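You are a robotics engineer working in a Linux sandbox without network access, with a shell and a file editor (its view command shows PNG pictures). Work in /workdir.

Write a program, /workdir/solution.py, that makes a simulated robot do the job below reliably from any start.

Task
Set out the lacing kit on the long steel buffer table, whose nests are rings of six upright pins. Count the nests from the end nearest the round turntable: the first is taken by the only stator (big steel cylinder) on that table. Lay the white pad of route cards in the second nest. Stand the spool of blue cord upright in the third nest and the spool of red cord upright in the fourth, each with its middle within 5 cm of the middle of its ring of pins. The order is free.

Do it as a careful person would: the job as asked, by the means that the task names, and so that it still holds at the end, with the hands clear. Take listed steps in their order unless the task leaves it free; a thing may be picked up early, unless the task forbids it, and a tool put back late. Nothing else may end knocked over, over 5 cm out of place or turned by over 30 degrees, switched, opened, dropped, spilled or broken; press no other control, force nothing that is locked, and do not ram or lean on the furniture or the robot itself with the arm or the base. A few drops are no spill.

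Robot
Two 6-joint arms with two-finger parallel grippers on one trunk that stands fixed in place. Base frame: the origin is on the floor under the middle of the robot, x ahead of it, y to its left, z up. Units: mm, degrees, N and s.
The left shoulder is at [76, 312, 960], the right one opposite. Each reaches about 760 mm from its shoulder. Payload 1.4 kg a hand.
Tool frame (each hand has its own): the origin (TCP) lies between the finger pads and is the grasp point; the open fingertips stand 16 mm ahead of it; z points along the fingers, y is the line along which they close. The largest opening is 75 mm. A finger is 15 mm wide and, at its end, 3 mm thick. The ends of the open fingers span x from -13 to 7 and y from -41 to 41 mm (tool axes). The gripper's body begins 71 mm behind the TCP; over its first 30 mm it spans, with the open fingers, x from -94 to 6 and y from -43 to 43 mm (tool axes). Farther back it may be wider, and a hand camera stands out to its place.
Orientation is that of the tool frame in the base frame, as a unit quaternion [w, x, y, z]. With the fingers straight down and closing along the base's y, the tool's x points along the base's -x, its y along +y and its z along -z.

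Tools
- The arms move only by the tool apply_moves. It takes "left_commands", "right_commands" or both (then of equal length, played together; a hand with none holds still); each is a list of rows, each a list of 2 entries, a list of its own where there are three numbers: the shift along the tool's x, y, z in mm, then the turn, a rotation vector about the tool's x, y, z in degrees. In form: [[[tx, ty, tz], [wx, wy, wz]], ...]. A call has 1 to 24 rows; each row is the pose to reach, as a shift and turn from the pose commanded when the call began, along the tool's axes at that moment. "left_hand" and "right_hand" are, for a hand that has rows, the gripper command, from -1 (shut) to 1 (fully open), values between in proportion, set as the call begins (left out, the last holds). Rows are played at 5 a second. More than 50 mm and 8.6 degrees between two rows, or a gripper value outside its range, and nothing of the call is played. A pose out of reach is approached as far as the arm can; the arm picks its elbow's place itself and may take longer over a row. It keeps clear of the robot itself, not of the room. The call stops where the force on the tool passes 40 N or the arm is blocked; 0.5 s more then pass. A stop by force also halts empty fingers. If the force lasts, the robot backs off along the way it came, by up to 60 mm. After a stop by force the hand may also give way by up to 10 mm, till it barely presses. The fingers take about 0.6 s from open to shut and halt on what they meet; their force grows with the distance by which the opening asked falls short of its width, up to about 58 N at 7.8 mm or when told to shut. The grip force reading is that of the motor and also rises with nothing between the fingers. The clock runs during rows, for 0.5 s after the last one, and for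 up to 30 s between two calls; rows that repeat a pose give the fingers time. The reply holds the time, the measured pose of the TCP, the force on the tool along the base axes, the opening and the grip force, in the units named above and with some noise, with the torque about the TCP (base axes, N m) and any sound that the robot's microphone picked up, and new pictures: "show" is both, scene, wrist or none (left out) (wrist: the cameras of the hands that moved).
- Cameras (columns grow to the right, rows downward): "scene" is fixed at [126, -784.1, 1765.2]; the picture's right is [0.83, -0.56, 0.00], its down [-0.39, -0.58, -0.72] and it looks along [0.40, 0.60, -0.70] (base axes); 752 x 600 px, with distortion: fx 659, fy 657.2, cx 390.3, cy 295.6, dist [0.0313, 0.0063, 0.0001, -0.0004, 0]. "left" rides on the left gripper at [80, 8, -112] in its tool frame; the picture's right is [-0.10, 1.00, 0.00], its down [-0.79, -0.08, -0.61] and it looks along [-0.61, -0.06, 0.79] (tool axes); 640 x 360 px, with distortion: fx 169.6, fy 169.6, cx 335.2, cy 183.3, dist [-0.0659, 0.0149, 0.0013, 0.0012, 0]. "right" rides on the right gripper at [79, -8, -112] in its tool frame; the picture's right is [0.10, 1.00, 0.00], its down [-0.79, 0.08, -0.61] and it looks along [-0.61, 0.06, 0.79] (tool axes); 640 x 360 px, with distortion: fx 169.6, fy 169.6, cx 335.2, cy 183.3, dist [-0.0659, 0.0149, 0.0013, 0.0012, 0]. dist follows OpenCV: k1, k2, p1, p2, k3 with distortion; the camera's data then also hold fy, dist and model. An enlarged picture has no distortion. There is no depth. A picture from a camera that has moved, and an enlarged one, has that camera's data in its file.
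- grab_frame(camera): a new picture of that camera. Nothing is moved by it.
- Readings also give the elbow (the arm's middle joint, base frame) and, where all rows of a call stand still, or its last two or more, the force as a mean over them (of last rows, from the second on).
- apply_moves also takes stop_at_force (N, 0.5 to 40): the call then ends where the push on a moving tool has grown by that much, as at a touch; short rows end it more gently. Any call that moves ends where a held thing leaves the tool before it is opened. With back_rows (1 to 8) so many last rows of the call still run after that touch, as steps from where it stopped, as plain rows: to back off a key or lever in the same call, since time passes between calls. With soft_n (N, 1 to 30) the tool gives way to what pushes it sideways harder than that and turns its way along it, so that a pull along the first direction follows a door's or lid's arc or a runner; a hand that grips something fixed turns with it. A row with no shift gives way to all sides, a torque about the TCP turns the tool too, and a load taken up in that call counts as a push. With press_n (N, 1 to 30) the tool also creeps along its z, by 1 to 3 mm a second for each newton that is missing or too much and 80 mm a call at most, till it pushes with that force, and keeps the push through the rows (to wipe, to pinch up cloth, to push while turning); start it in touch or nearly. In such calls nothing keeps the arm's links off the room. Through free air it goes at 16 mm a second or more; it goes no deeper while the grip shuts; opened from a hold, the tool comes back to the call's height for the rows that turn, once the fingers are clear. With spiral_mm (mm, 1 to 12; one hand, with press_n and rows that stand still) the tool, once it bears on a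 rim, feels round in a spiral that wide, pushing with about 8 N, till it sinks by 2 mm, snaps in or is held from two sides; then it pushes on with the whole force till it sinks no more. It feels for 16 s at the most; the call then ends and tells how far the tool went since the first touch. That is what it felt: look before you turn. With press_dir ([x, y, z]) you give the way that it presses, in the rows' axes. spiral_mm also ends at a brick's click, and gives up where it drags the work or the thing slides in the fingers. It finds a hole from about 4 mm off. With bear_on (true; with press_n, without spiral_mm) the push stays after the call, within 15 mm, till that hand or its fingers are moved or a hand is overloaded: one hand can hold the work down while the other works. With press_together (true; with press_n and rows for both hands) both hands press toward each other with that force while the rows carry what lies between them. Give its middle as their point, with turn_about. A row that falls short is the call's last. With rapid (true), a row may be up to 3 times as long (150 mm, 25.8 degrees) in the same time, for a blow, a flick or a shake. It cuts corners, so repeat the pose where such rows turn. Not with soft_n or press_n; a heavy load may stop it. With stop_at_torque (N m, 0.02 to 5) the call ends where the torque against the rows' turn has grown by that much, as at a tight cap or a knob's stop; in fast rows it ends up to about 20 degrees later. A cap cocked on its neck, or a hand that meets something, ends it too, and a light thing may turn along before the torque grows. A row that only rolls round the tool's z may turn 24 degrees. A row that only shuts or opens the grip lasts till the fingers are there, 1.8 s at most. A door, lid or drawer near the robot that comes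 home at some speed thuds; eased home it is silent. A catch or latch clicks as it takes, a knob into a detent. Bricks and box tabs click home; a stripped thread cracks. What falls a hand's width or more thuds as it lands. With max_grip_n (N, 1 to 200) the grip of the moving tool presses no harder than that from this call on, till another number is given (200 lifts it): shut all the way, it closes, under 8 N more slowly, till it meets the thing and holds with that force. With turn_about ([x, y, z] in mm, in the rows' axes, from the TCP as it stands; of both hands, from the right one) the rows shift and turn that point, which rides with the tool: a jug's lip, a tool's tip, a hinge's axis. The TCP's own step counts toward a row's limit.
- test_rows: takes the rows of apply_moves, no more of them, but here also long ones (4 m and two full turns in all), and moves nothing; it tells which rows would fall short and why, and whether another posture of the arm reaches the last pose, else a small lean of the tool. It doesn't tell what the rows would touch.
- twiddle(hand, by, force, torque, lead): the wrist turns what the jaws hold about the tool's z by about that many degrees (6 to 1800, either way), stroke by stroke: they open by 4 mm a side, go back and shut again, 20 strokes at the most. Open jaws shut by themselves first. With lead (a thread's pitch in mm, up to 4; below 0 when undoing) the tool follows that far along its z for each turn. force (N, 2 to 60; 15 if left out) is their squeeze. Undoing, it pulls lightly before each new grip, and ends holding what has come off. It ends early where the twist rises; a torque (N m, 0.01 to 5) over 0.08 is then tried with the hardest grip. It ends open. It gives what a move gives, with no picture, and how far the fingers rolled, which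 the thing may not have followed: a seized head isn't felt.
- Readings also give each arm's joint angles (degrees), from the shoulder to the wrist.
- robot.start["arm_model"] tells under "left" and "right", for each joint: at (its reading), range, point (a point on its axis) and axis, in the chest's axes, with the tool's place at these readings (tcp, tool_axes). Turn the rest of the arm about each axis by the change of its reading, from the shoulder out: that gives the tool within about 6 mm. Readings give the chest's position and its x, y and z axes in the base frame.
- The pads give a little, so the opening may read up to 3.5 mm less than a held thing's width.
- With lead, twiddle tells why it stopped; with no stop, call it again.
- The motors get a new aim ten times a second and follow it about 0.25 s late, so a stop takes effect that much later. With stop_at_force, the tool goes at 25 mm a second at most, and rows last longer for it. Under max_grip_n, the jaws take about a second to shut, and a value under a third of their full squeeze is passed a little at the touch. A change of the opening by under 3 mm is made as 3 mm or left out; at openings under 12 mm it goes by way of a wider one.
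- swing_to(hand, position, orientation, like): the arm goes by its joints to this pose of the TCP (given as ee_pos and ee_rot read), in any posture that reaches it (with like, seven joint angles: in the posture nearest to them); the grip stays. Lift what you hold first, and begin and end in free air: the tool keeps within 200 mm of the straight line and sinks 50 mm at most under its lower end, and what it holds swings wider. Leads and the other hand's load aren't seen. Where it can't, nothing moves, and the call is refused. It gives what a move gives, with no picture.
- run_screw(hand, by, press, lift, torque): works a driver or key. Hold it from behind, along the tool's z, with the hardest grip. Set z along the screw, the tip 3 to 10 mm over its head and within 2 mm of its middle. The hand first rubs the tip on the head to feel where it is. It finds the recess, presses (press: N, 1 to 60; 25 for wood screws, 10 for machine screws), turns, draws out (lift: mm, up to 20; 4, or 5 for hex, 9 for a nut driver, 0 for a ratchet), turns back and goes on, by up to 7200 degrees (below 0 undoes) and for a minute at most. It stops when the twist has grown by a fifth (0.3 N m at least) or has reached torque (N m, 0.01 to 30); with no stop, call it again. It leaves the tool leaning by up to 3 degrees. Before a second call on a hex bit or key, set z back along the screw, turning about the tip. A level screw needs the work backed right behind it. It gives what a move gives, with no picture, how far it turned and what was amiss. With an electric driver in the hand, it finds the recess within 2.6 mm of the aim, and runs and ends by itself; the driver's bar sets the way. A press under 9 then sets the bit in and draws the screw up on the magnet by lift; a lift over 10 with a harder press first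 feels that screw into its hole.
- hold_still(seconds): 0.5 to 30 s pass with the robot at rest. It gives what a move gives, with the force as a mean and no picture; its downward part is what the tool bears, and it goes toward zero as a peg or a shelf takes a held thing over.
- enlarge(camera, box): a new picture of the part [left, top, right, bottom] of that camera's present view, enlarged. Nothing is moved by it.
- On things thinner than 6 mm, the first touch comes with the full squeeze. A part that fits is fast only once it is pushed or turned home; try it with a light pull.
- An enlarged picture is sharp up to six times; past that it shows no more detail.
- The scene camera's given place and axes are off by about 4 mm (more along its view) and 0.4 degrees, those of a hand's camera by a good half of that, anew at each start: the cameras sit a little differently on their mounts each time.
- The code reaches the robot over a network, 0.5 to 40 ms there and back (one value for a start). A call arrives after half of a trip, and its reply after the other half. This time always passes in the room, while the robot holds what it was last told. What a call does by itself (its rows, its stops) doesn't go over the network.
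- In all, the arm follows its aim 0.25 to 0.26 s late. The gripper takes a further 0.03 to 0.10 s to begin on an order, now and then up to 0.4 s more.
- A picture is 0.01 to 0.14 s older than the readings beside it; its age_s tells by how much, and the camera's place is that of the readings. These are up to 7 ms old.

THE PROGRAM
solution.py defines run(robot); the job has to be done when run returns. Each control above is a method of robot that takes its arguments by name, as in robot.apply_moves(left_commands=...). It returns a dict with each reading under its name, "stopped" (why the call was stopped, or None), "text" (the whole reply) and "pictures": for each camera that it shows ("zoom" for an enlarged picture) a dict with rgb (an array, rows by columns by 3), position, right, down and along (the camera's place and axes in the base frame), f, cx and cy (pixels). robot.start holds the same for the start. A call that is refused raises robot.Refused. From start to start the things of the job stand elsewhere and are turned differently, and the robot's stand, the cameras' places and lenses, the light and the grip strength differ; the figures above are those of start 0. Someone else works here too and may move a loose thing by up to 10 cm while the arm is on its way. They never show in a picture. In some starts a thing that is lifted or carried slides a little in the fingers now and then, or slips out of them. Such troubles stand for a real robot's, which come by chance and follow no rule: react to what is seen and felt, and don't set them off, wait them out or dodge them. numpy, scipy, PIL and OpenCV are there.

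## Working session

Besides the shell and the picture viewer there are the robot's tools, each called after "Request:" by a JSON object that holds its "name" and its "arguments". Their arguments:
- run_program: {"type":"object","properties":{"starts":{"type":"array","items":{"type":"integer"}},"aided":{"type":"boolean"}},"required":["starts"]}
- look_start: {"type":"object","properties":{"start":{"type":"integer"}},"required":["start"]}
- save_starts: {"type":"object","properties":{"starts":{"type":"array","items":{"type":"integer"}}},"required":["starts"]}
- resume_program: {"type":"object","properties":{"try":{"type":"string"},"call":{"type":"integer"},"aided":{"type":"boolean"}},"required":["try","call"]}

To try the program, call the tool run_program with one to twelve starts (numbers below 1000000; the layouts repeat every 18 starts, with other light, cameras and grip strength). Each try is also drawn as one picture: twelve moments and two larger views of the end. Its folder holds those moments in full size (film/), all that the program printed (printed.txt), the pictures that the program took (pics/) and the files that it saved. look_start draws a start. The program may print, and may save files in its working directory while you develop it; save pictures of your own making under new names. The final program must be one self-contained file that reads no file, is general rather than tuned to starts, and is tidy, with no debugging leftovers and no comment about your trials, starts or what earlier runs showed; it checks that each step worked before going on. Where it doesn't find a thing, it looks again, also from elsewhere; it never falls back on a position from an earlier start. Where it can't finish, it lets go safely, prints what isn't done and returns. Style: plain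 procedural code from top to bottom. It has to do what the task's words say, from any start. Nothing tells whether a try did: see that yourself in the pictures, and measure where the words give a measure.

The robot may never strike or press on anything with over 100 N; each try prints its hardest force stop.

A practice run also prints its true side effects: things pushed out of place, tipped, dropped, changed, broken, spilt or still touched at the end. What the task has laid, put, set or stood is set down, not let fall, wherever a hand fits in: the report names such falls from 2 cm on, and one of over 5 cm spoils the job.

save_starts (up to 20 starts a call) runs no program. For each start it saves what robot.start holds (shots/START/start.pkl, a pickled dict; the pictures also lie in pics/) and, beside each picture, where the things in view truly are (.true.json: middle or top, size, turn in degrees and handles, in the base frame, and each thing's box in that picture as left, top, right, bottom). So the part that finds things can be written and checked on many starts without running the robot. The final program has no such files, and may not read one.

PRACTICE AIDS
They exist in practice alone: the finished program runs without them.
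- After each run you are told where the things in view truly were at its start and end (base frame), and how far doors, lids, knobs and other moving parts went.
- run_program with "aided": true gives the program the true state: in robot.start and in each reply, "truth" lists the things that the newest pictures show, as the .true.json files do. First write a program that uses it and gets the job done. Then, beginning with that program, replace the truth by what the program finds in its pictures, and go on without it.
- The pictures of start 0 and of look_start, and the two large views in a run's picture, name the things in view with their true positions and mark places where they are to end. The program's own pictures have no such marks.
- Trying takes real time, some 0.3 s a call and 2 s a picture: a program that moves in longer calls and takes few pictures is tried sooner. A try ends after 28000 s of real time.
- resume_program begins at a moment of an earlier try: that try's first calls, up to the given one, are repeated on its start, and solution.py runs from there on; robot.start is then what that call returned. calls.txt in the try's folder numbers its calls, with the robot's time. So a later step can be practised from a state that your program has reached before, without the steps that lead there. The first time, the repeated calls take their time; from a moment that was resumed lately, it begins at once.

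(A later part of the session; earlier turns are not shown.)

View /workdir/pics/m0.png

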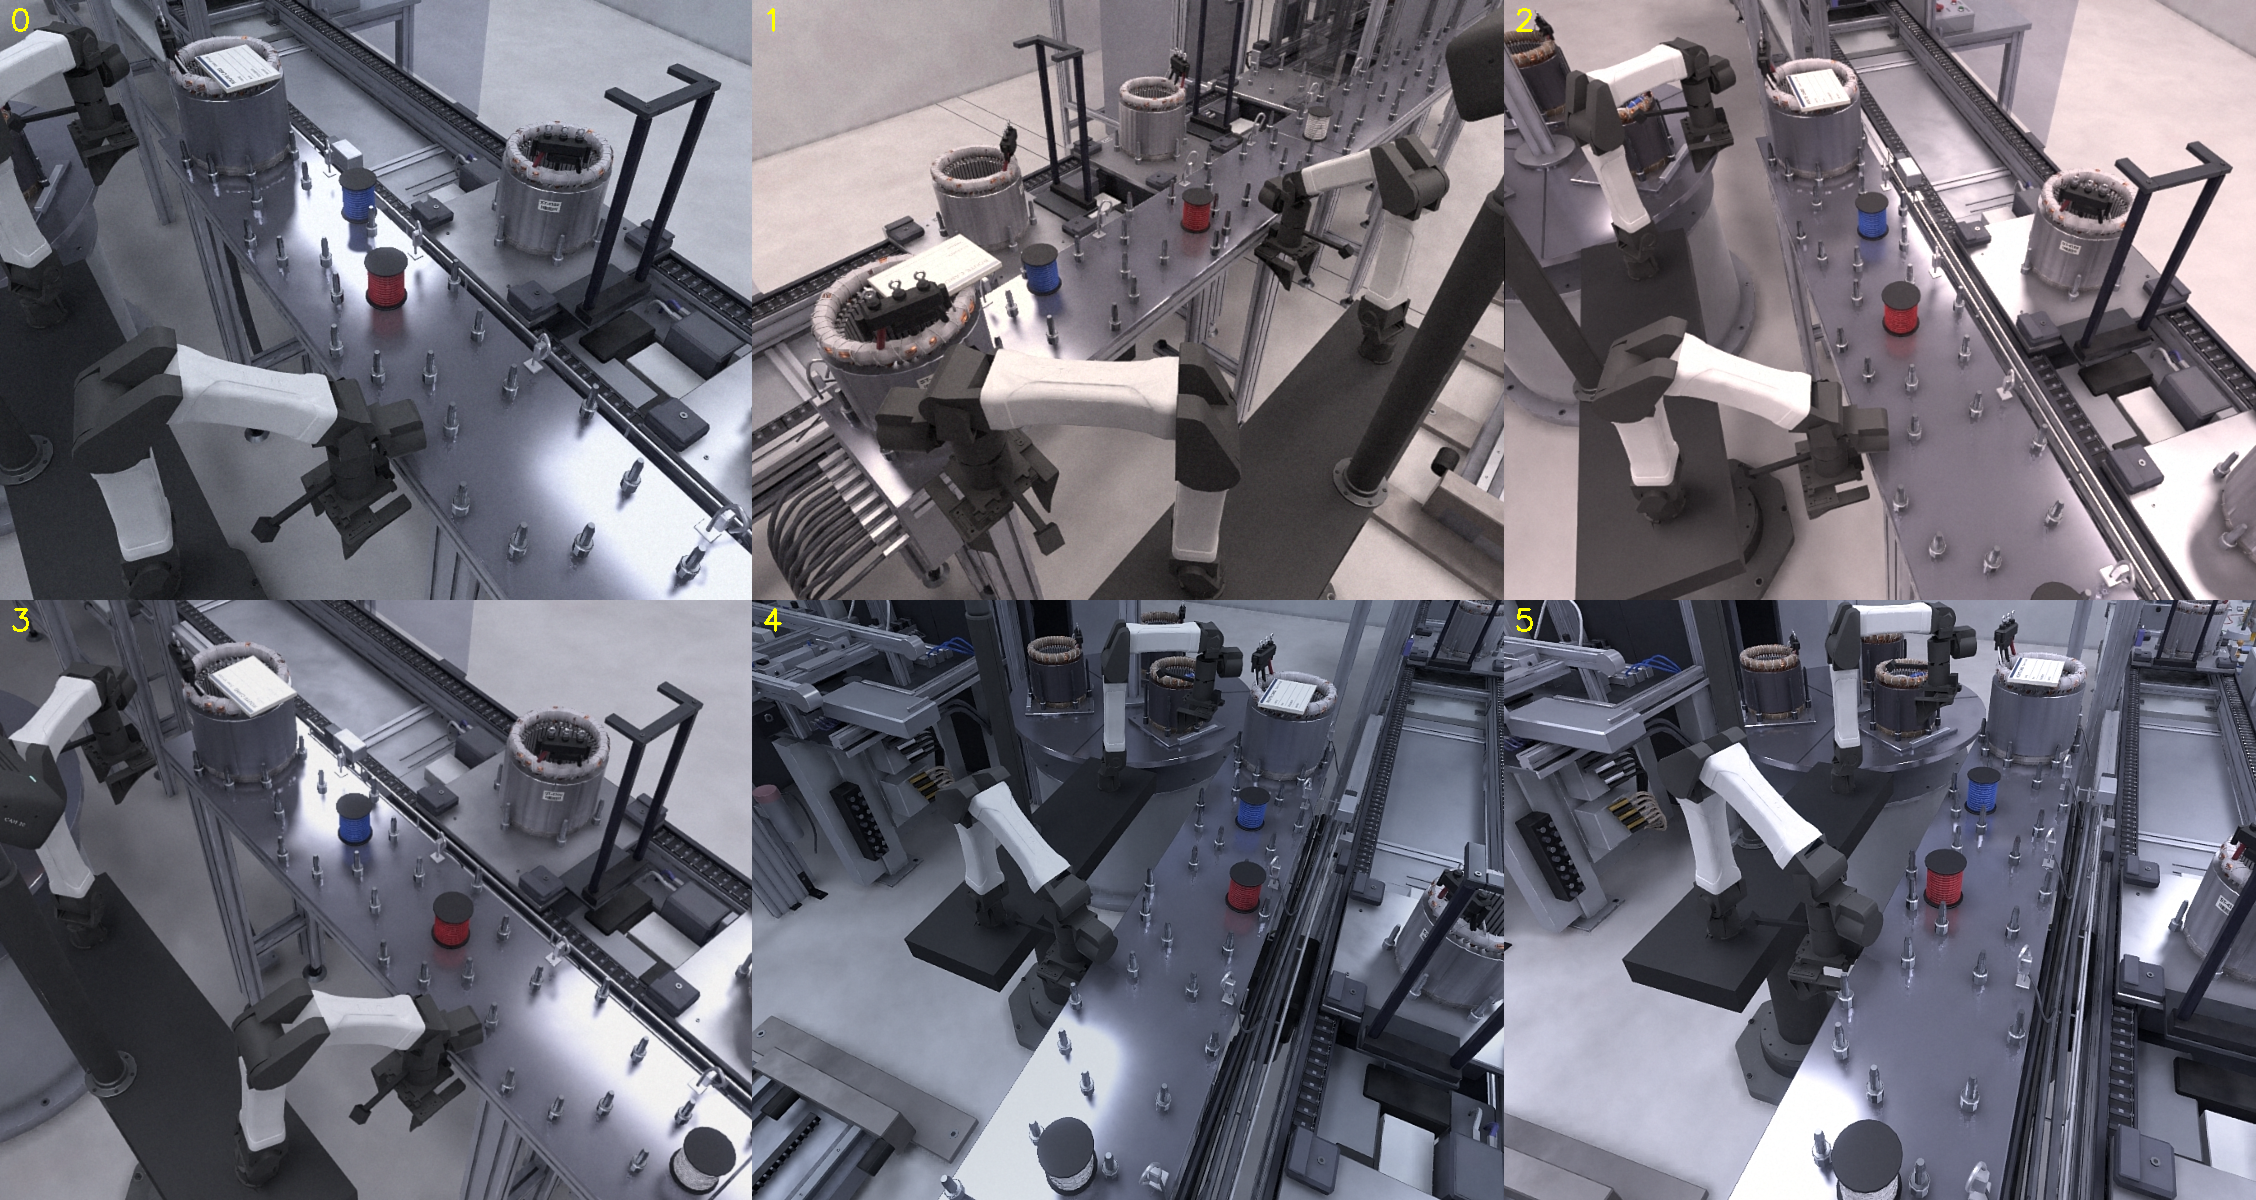

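View /workdir/pics/m1.png

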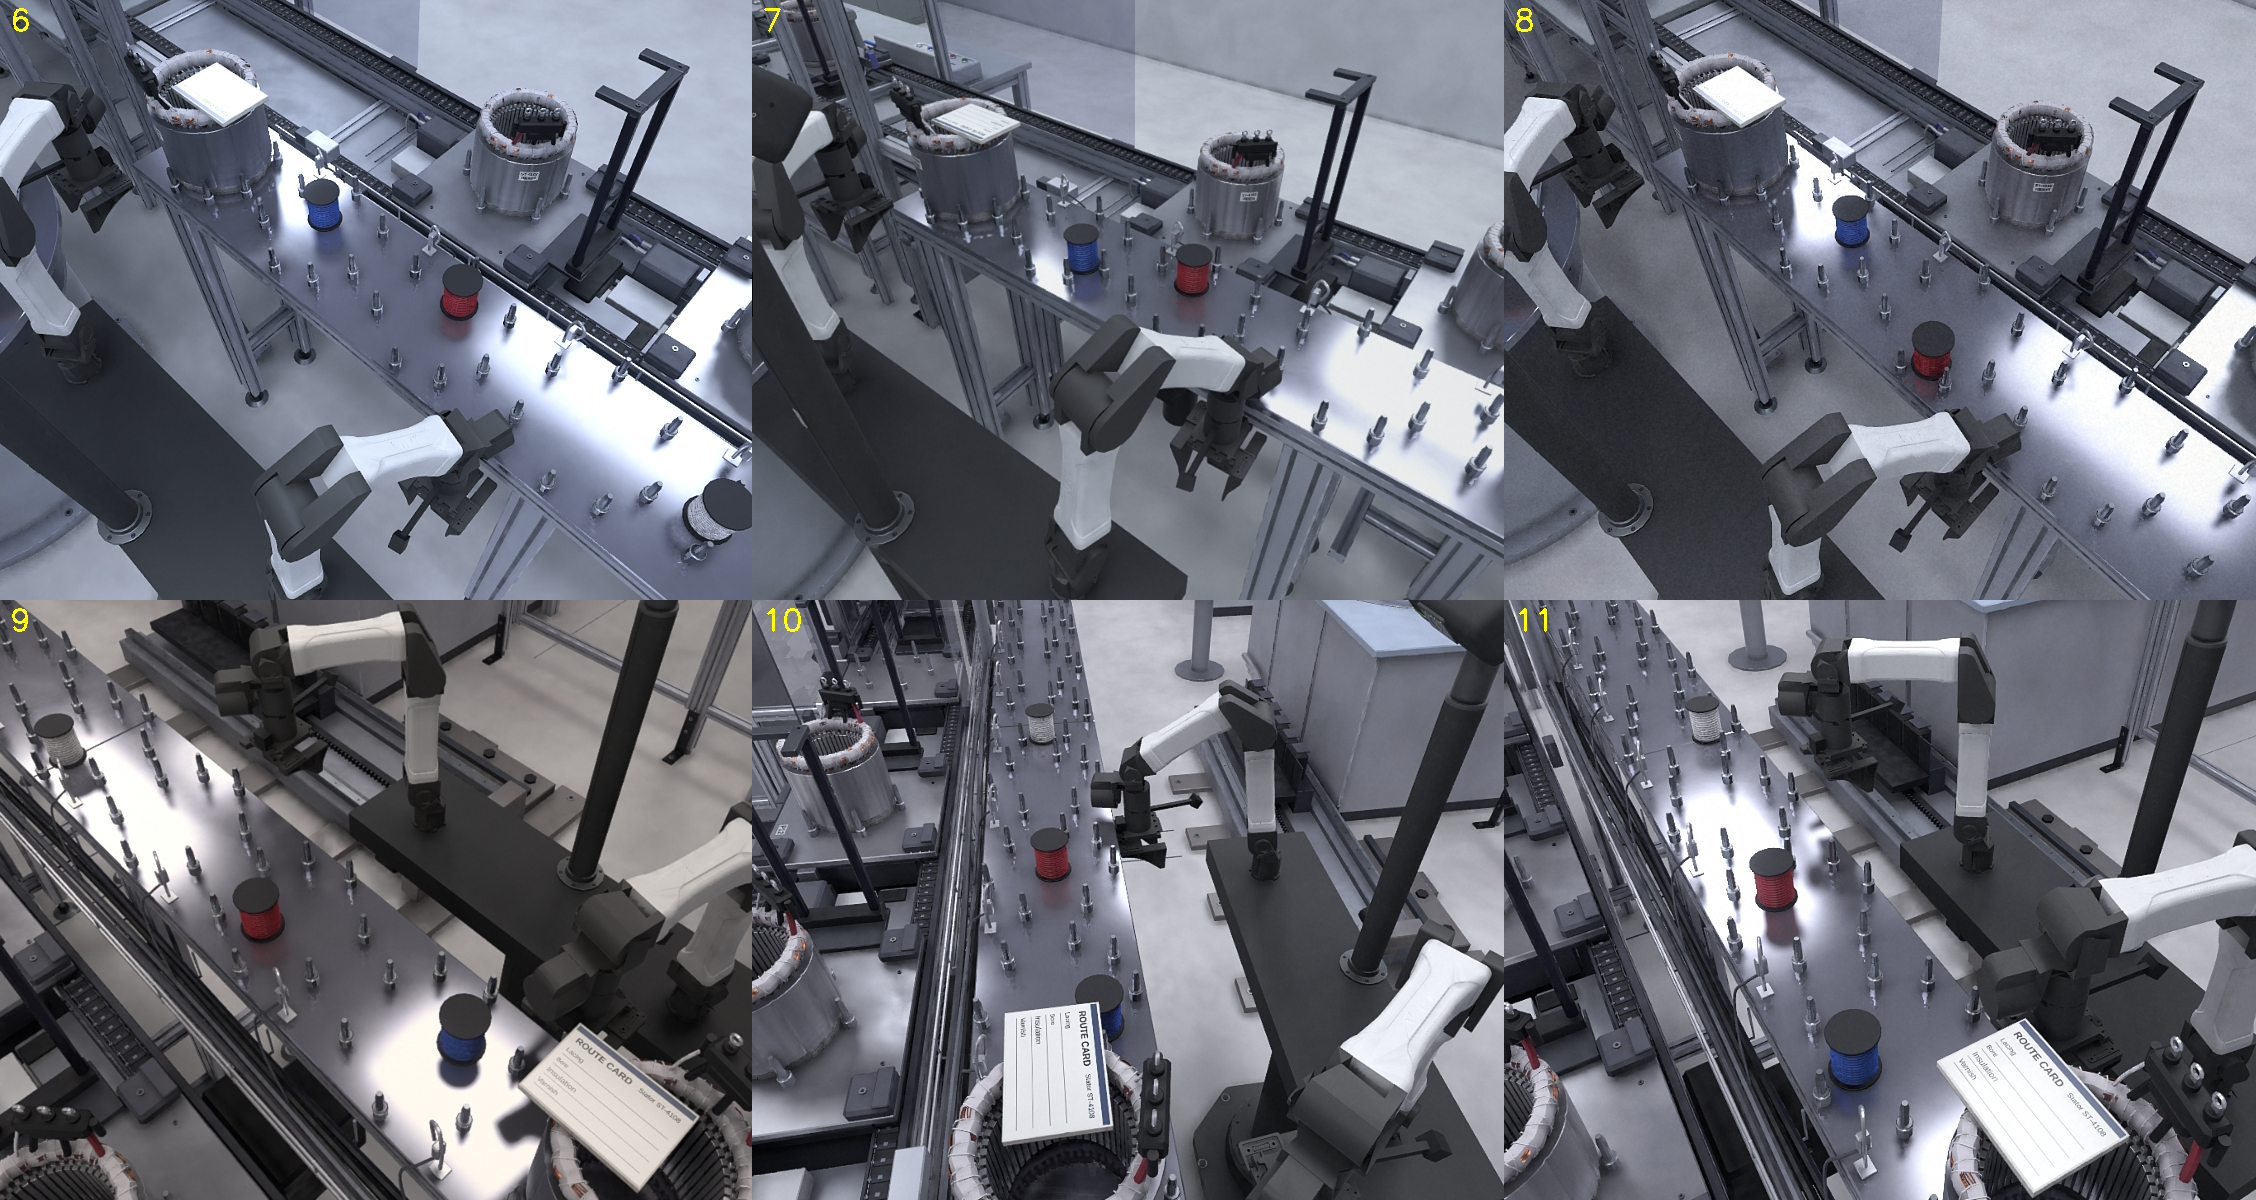

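View /workdir/pics/m2.png

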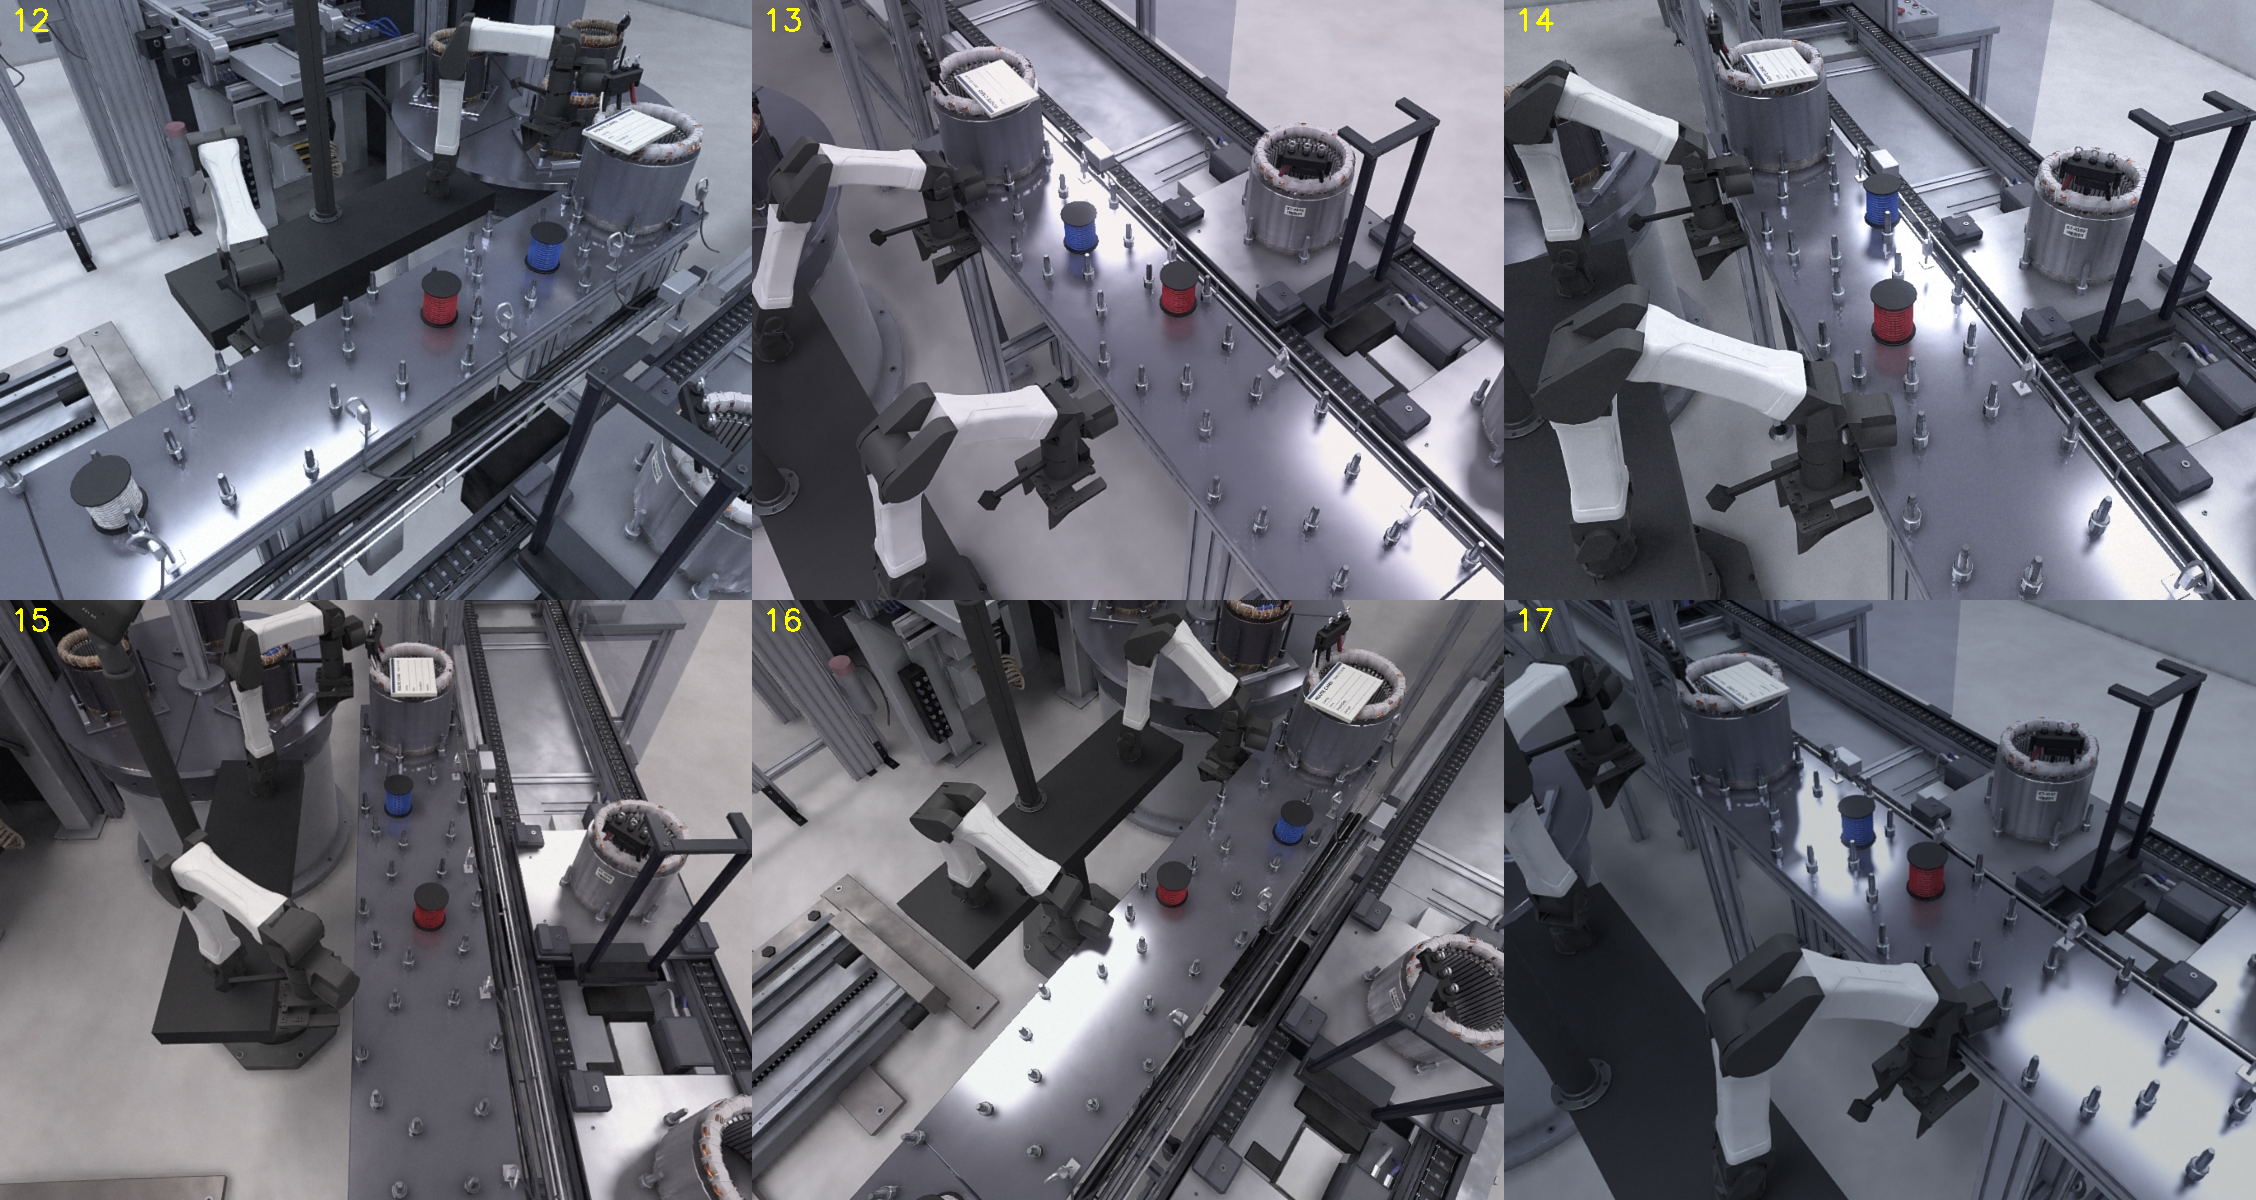

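```bash
cd /workdir; cat > solution.py <<'EOF'
import os, time, numpy as np
def run(robot):
    print(os.getcwd(), os.listdir('.'))
    print([m for m in dir(robot) if not m.startswith('_')])
    for box in ([330,160,455,260],[345,235,470,335],[140,0,330,150],[240,370,440,570],[0,30,180,200],[430,470,620,590]):
        r = robot.enlarge(camera='scene', box=box)
        p = r['pictures']['zoom']
        print({k:(v if k!='rgb' else v.shape) for k,v in p.items()})
    print(r.keys()); print(r['text'])
    r = robot.enlarge(camera='right', box=[180,130,480,360])
    p = r['pictures']['zoom']
    print({k:(v if k!='rgb' else v.shape) for k,v in p.items()})
    r = robot.grab_frame(camera='scene')
    print(r.keys()); print(r['text'])
    r = robot.test_rows(right_commands=[[[0,0,-200],[0,0,0]],[[-300,0,-200],[0,0,0]]])
    print(r)
    r = robot.apply_moves(right_commands=[[[0,0,-40*i],[0,0,0]] for i in range(1,4)], show='both')
    print(r['text'])
    r = robot.hold_still(seconds=1)
    print(r['text'])
EOF
```

```text
(no output)
```

Request:
{"name": "run_program", "arguments": {"starts": [0], "aided": true}}

```text
start 0: the program ran to its end; ended at 3 s after 11 calls; force stops 0; side effects: none; picture: runs/002_start0/film.png
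truly, at the start (base frame, mm): lacing cord spool middle [545.0, -128.0, 1039.0], turned -82.0 degrees; buffer table fourth nest top [532.0, -500.0, 1000.0], turned 90.0 degrees; lacing cord spool middle [626.0, 90.0, 1039.0], turned 172.0 degrees; buffer table third nest top [532.0, -195.0, 1000.0], turned 90.0 degrees; pad of route cards middle [530.0, 350.0, 1210.0], turned 90.0 degrees; buffer table second nest top [532.0, 110.0, 1000.0], turned 90.0 degrees; stator middle [532.0, 415.0, 1152.0], turned 78.0 degrees
truly, at the end (base frame, mm): lacing cord spool middle [545.0, -128.0, 1039.0], turned -82.0 degrees; buffer table fourth nest top [532.0, -500.0, 1000.0], turned 90.0 degrees; lacing cord spool middle [626.0, 90.0, 1039.0], turned 172.0 degrees; buffer table third nest top [532.0, -195.0, 1000.0], turned 90.0 degrees; pad of route cards middle [530.0, 350.0, 1210.0], turned 90.0 degrees; buffer table second nest top [532.0, 110.0, 1000.0], turned 90.0 degrees; stator middle [532.0, 415.0, 1152.0], turned 78.0 degrees
[{'name': 'lacing cord spool', 'centre': [545.0, -128.0, 1039.0], 'size': [70.0, 70.0, 78.0], 'yaw': -82.0, 'tilt': 0, 'foot_top_z': [1000.0, 1078.0]}, {'name': 'buffer table fourth nest', 'top': [532.0, -500.0, 1000.0], 'size': [224.0, 224.0], 'yaw': 90.0}, {'name': 'lacing cord spool', 'centre': [626.0, 90.0, 1039.0], 'size': [70.0, 70.0, 78.0], 'yaw': 172.0, 'tilt': 0, 'foot_top_z': [1000.0, 1078.0]}, {'name': 'buffer table third nest', 'top': [532.0, -195.0, 1000.0], 'size': [224.0, 224.0], 'yaw': 90.0}, {'name': 'pad of route cards', 'centre': [530.0, 350.0, 1210.0], 'size': [148.0, 105.0, 9.0], 'yaw': 90.0, 'tilt': 0, 'foot_top_z': [1205.0, 1215.0]}, {'name': 'buffer table second nest', 'top': [532.0, 110.0, 1000.0], 'size':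 [224.0, 224.0], 'yaw': 90.0}, {'name': 'stator', 'centre': [532.0, 415.0, 1152.0], 'size': [215.0, 216.0, 304.0], 'yaw': 78.0, 'tilt': 0, 'foot_top_z': [1000.0, 1304.0]}], 'pictures': {}}
time_s: 1.4
left_ee_pos: [236.6, 463.3, 1034.8]
left_ee_rot: [-0.001, -0.002, 1.0, 0.006]
left_contact_force: [-0.2, -0.3, 0.4]
left_wrist_torque: [-0.01, -0.01, -0.01]
left_gripper_width: 74.9
left_grip_force: 0.1
left_joint angles: [-36.2, 1.3, 0.0, 90.7, 87.6, 90.6, -36.0]
left_elbow: [81.0, 315.0, 1224.3]
right_ee_pos: [291.3, -376.0, 1001.7]
right_ee_rot: [-0.007, -0.003, 1.0, 0.003]
right_contact_force: [-1.2, 0.4, -2.9]
right_wrist_torque: [-0.05, -0.07, -0.02]
right_gripper_width: 74.9
right_grip_force: 0.1
right_joint angles: [-15.4, 3.8, 0.0, 95.9, 81.2, 89.9, -15.7]
right_elbow: [95.8, -310.0, 1223.1]
right joints allow a turn about the tool's z of: [140.0, -100.0]
chest position: [-0.0, -0.2, 960.2]
chest axes: [[1.0, 0.0, 0.0], [0.0, 1.0, 0.0], [0.0, 0.0, 1.0]]
time_s: 3.0
left_ee_pos: [236.6, 463.3, 1034.8]
left_ee_rot: [-0.001, -0.002, 1.0, 0.006]
left_contact_force: [0.1, 0.1, 0.2]
left_mean force: [-0.03, 0.02, 0.32]
left_wrist_torque: [0.0, 0.01, 0.0]
left_gripper_width: 74.9
left_grip_force: 0.1
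left_joint angles: [-36.2, 1.3, 0.0, 90.7, 87.6, 90.6, -36.0]
left_elbow: [81.0, 315.0, 1224.3]
right_ee_pos: [291.5, -376.1, 1001.8]
right_ee_rot: [-0.006, -0.003, 1.0, 0.003]
right_contact_force: [-0.2, 0.3, -2.5]
right_mean force: [-0.26, 0.95, -1.83]
right_wrist_torque: [0.02, 0.0, -0.05]
right_gripper_width: 74.9
right_grip_force: 0.0
right_joint angles: [-15.4, 3.8, 0.0, 95.8, 81.2, 89.9, -15.7]
right_elbow: [95.8, -310.0, 1223.1]
chest position: [-0.0, -0.2, 960.2]
chest axes: [[1.0, 0.0, 0.0], [0.0, 1.0, 0.0], [0.0, 0.0, 1.0]]
```

```bash
cd /workdir; ls -R runs; cut -c1-700 runs/002_start0/printed.txt | head -40; cat runs/002_start0/calls.txt
```

```text
runs:
002_start0

runs/002_start0:
calls.txt
film
film.png
pics
printed.txt
solution.py

runs/002_start0/film:
00_0s.png
01_0s.png
02_0s.png
03_0s.png
04_0s.png
05_0s.png
06_1s.png
07_1s.png
08_1s.png
09_1s.png
10_3s.png
11_3s.png

runs/002_start0/pics:
000_left.json
000_left.png
000_right.json
000_right.png
000_scene.json
000_scene.png
001_zoom.json
001_zoom.png
002_zoom.json
002_zoom.png
003_zoom.json
003_zoom.png
004_zoom.json
004_zoom.png
005_zoom.json
005_zoom.png
006_zoom.json
006_zoom.png
007_zoom.json
007_zoom.png
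008_scene.json
008_scene.png
010_right.json
010_right.png
010_scene.json
010_scene.png
/workdir/runs/002_start0 ['.link', 'solution.py', 'printed.txt', 'pics']
['Refused', 'start']
{'position': array([ 126. , -784.1, 1765.2]), 'right': array([ 0.8308, -0.5566,  0.    ]), 'down': array([-0.388 , -0.5791, -0.7171]), 'along': array([ 0.3991,  0.5957, -0.697 ]), 'f': 3942.8, 'cx': 362.6, 'cy': 812.4, 'age_s': 0.036, 'rgb': (599, 752, 3)}
{'position': array([ 126. , -784.1, 1765.2]), 'right': array([ 0.8308, -0.5566,  0.    ]), 'down': array([-0.388 , -0.5791, -0.7171]), 'along': array([ 0.3991,  0.5957, -0.697 ]), 'f': 3936.4, 'cx': 273.3, 'cy': 362.8, 'age_s': 0.043, 'rgb': (599, 752, 3)}
{'position': array([ 126. , -784.1, 1765.2]), 'right': array([ 0.8308, -0.5566,  0.    ]), 'down': array([-0.388 , -0.5791, -0.7171]), 'along': array([ 0.3991,  0.5957, -0.697 ]), 'f': 2624.5, 'cx': 990.2, 'cy': 1174.7, 'age_s': 0.039, 'rgb': (599, 752, 3)}
{'position': array([ 126. , -784.1, 1765.2]), 'right': array([ 0.8308, -0.5566,  0.    ]), 'down': array([-0.388 , -0.5791, -0.7171]), 'along': array([ 0.3991,  0.5957, -0.697 ]), 'f': 1982.0, 'cx': 526.7, 'cy': -223.9, 'age_s': 0.036, 'rgb': (599, 752, 3)}
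{'position': array([ 126. , -784.1, 1765.2]), 'right': array([ 0.8308, -0.5566,  0.    ]), 'down': array([-0.388 , -0.5791, -0.7171]), 'along': array([ 0.3991,  0.5957, -0.697 ]), 'f': 2331.2, 'cx': 1372.5, 'cy': 933.9, 'age_s': 0.043, 'rgb': (599, 752, 3)}
{'position': array([ 126. , -784.1, 1765.2]), 'right': array([ 0.8308, -0.5566,  0.    ]), 'down': array([-0.388 , -0.5791, -0.7171]), 'along': array([ 0.3991,  0.5957, -0.697 ]), 'f': 2623.3, 'cx': -157.2, 'cy': -630.5, 'age_s': 0.04, 'rgb': (599, 752, 3)}
dict_keys(['stopped', 'text', '3.98 times; it has an f, cx and cy of its own', 'truth', 'pictures'])
3.98 times; it has an f, cx and cy of its own
{'position': array([ 212.3, -385.6,  995.7]), 'right': array([-0.1031,  0.9946,  0.0018]), 'down': array([0.7901, 0.0807, 0.6077]), 'along': array([ 0.6044,  0.064 , -0.7941]), 'f': 246.4, 'cx': 329.3, 'cy': 82.3, 'age_s': 0.035, 'rgb': (358, 640, 3)}
dict_keys(['stopped', 'text', 'taken', 'truth', 'pictures'])
taken
{'stopped': None, 'text': 'right hand would fall short: row 1, 2 (row 1: joint 4 at its end (1 is at the shoulder); short by 51.0 mm and 0.0 degrees; no clear posture reaches the last pose from here)', 'right hand would fall short': 'row 1, 2 (row 1: joint 4 at its end (1 is at the shoulder); short by 51.0 mm and 0.0 degrees; no clear posture reaches the last pose from here)', 'truth': [{'name': 'lacing cord spool', 'centre': [545.0, -128.0, 1039.0], 'size': [70.0, 70.0, 78.0], 'yaw': -82.0, 'tilt': 0, 'foot_top_z': [1000.0, 1078.0]}, {'name': 'buffer table fourth nest', 'top': [532.0, -500.0, 1000.0], 'size': [224.0, 224.0], 'yaw': 90.0}, {'name': 'lacing cord spool', 'centre': [626.0, 90.0
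time_s: 1.4
left_ee_pos: [236.6, 463.3, 1034.8]
left_ee_rot: [-0.001, -0.002, 1.0, 0.006]
left_contact_force: [-0.2, -0.3, 0.4]
left_wrist_torque: [-0.01, -0.01, -0.01]
left_gripper_width: 74.9
left_grip_force: 0.1
left_joint angles: [-36.2, 1.3, 0.0, 90.7, 87.6, 90.6, -36.0]
left_elbow: [81.0, 315.0, 1224.3]
right_ee_pos: [291.3, -376.0, 1001.7]
right_ee_rot: [-0.007, -0.003, 1.0, 0.003]
right_contact_force: [-1.2, 0.4, -2.9]
right_wrist_torque: [-0.05, -0.07, -0.02]
right_gripper_width: 74.9
right_grip_force: 0.1
right_joint angles: [-15.4, 3.8, 0.0, 95.9, 81.2, 89.9, -15.7]
right_elbow: [95.8, -310.0, 1223.1]
right joints allow a turn about the tool's z of: [140.0, -100.0]
chest position: [-0.0, -0.2, 960.2]
chest axes: [[1.0, 0.0, 0.0], [0.0, 1.0, 0.0], [0.0, 0.0, 1.0]]
time_s: 3.0
left_ee_pos: [236.6, 463.3, 1034.8]
left_ee_rot: [-0.001, -0.002, 1.0, 0.006]
left_contact_force: [0.1, 0.1, 0.2]
left_mean force: [-0.03, 0.02, 0.32]
left_wrist_torque: [0.0, 0.01, 0.0]
1 0.1 s enlarge
2 0.1 s enlarge
3 0.1 s enlarge
4 0.1 s enlarge
5 0.2 s enlarge
6 0.2 s enlarge
7 0.3 s enlarge
8 0.3 s grab_frame
9 0.3 s test_rows
10 1.4 s apply_moves
11 3.0 s hold_still
```

```bash
cd /workdir; cat > mont.py <<'EOF'
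import sys,cv2,numpy as np
def mont(files,out,cols=3,w=None):
    ims=[cv2.imread(f) if isinstance(f,str) else f for f in files]
    if w: ims=[cv2.resize(i,(w,int(i.shape[0]*w/i.shape[1])),interpolation=cv2.INTER_AREA if w<i.shape[1] else cv2.INTER_CUBIC) for i in ims]
    H=max(i.shape[0] for i in ims);W=max(i.shape[1] for i in ims)
    rows=(len(ims)+cols-1)//cols
    M=np.zeros((rows*H,cols*W,3),np.uint8)
    for k,i in enumerate(ims):
        i=i.copy()
        if isinstance(files[k],str): cv2.putText(i,files[k].split('/')[-1][:-4],(5,18),0,0.55,(0,255,255),1)
        M[k//cols*H:k//cols*H+i.shape[0],k%cols*W:k%cols*W+i.shape[1]]=i
    cv2.imwrite(out,M)
if __name__=='__main__':
    mont(sys.argv[4:],sys.argv[1],int(sys.argv[2]),int(sys.argv[3]) or None)
EOF
python3 mont.py pics/a.png 3 0 runs/002_start0/pics/00[1-6]_zoom.png
```

```text
(no output)
```

View /workdir/pics/a.png

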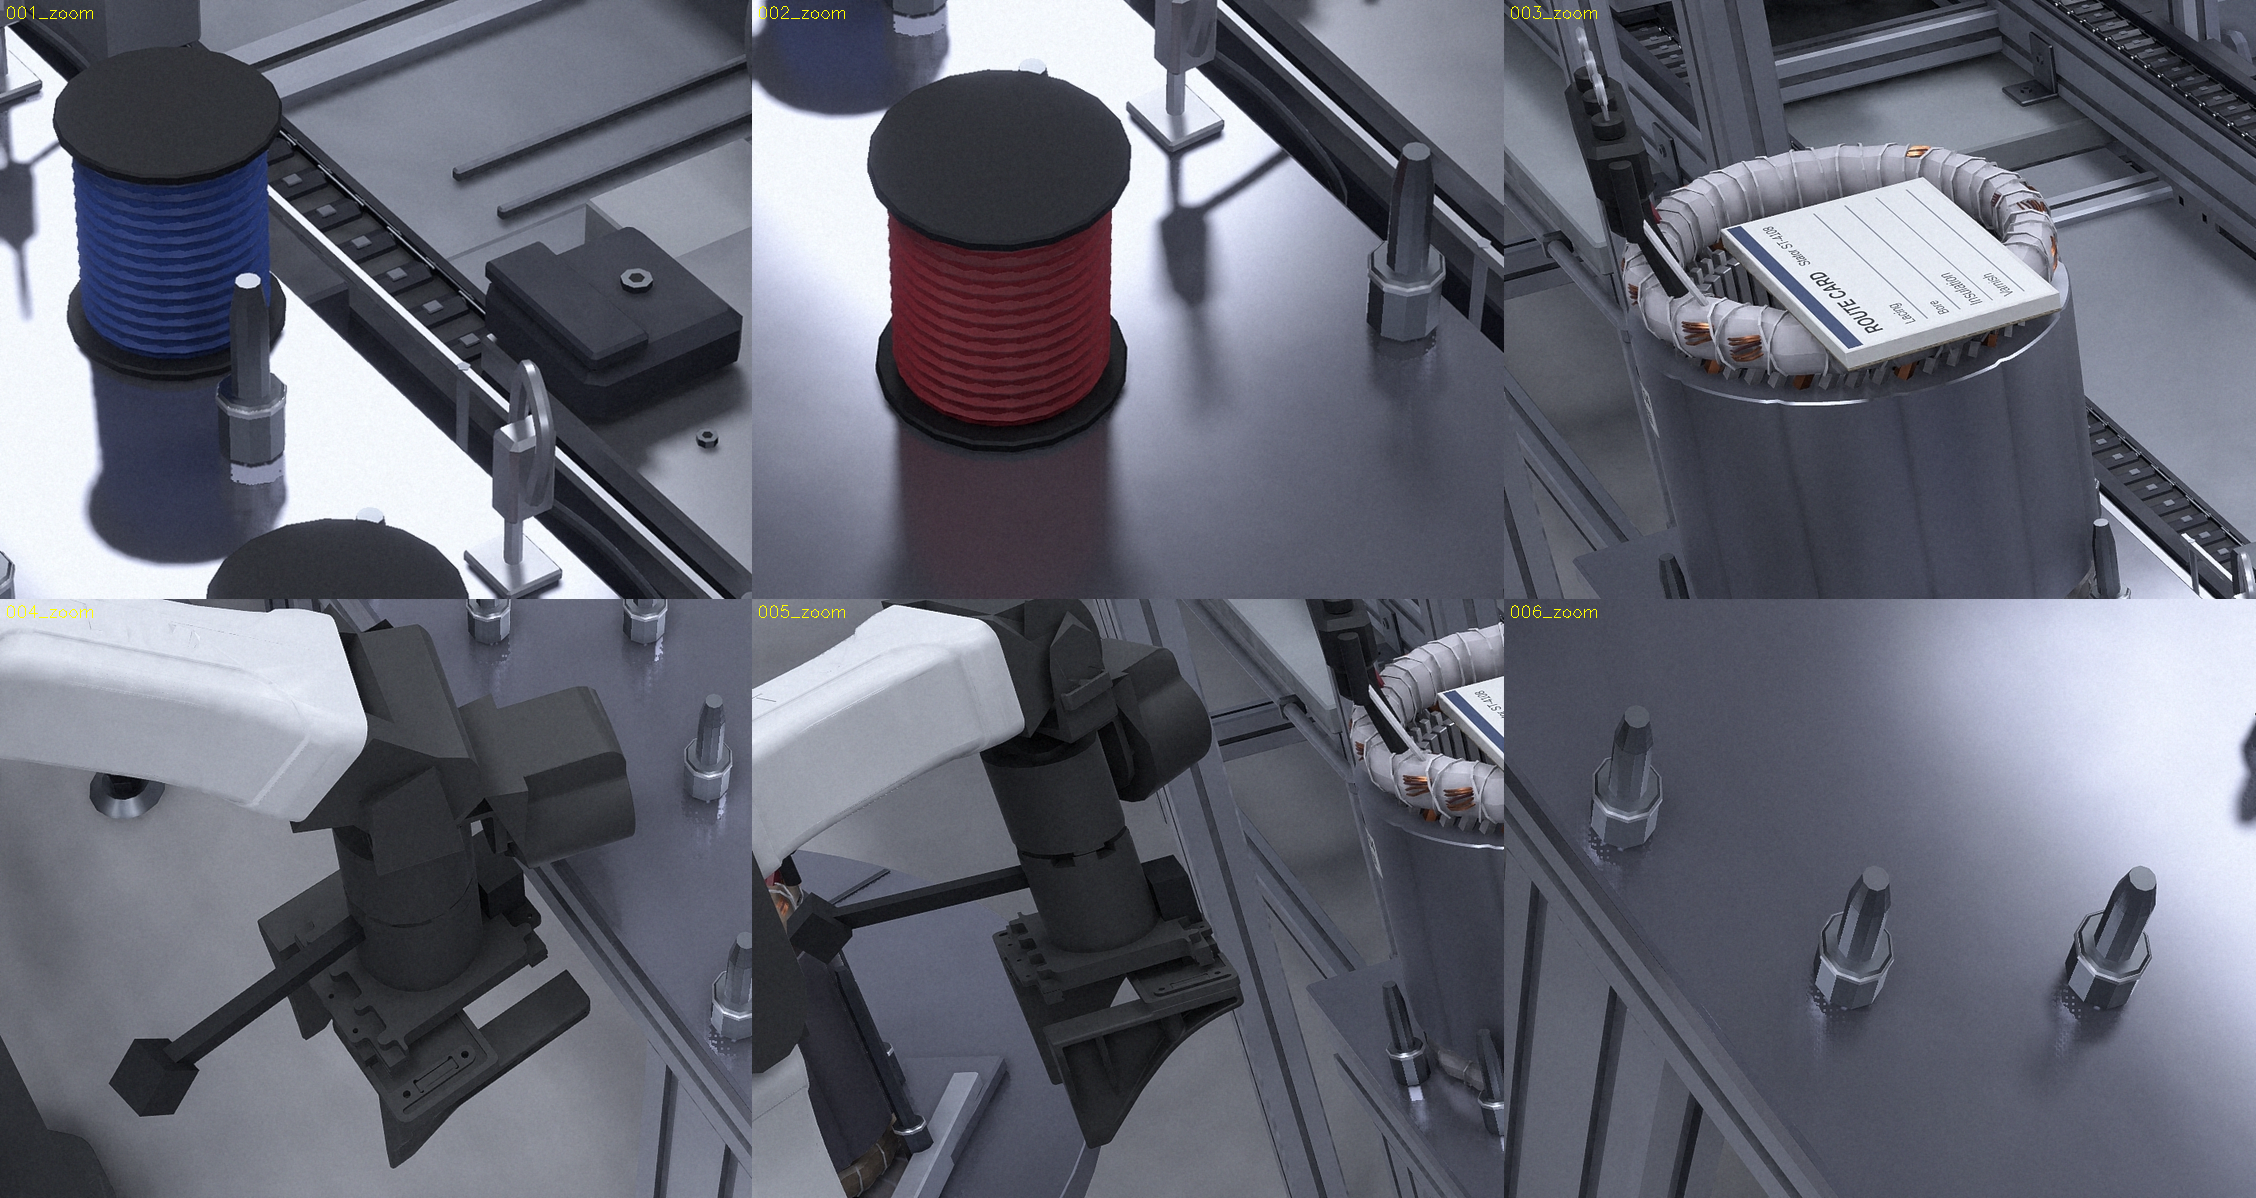

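```bash
cd /workdir; cat > devlib.py <<'EOF'
import pickle,json,numpy as np,cv2
def load(s):
    d=pickle.load(open(f'shots/{s}/start.pkl','rb'))
    t=json.load(open(f'shots/{s}/pics/000_scene.true.json'))['things']
    return d,t
def loadpic(path):
    p=json.load(open(path[:-4]+'.json'))
    p={k:(np.array(v) if isinstance(v,list) else v) for k,v in p.items()}
    p['rgb']=cv2.imread(path)[:,:,::-1].copy()
    return p
def project(p,X):
    X=np.asarray(X,float)-p['position']
    z=X@p['along']; x=X@p['right']/z; y=X@p['down']/z
    if 'dist' in p:
        k1,k2,p1,p2,k3=p['dist']; r=x*x+y*y; g=1+r*(k1+r*(k2+r*k3))
        x,y=x*g+2*p1*x*y+p2*(r+2*x*x),y*g+p1*(r+2*y*y)+2*p2*x*y
    return np.stack([p['f']*x+p['cx'],p.get('fy',p['f'])*y+p['cy']],-1)
def nest2(t):
    s=[o for o in t if o['name']=='stator'][0]['centre']
    return np.array([s[0],s[1]-305.])
EOF
python3 -c "
from devlib import *
from mont import mont
ims=[]
for s in (0,6,13,16,9,12):
    d,t=load(s); c=nest2(t); p=d['pictures']['scene']
    ys,xs=np.meshgrid(np.arange(450,-1050,-1.),np.arange(220,-220,-1.))
    uv=project(p,np.stack([xs+c[0],ys+c[1],xs*0+1000],-1)).astype('f4')
    im=cv2.remap(p['rgb'][:,:,::-1],uv[...,0],uv[...,1],cv2.INTER_CUBIC).copy()
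    for k in range(-1,4): cv2.circle(im,(450+305*k,220),120,(0,255,0),1);cv2.circle(im,(450+305*k,220),2,(0,255,0),1)
    ims.append(im)
mont(ims[:4],'pics/a.png',1)
"
```

```text
(no output)
```

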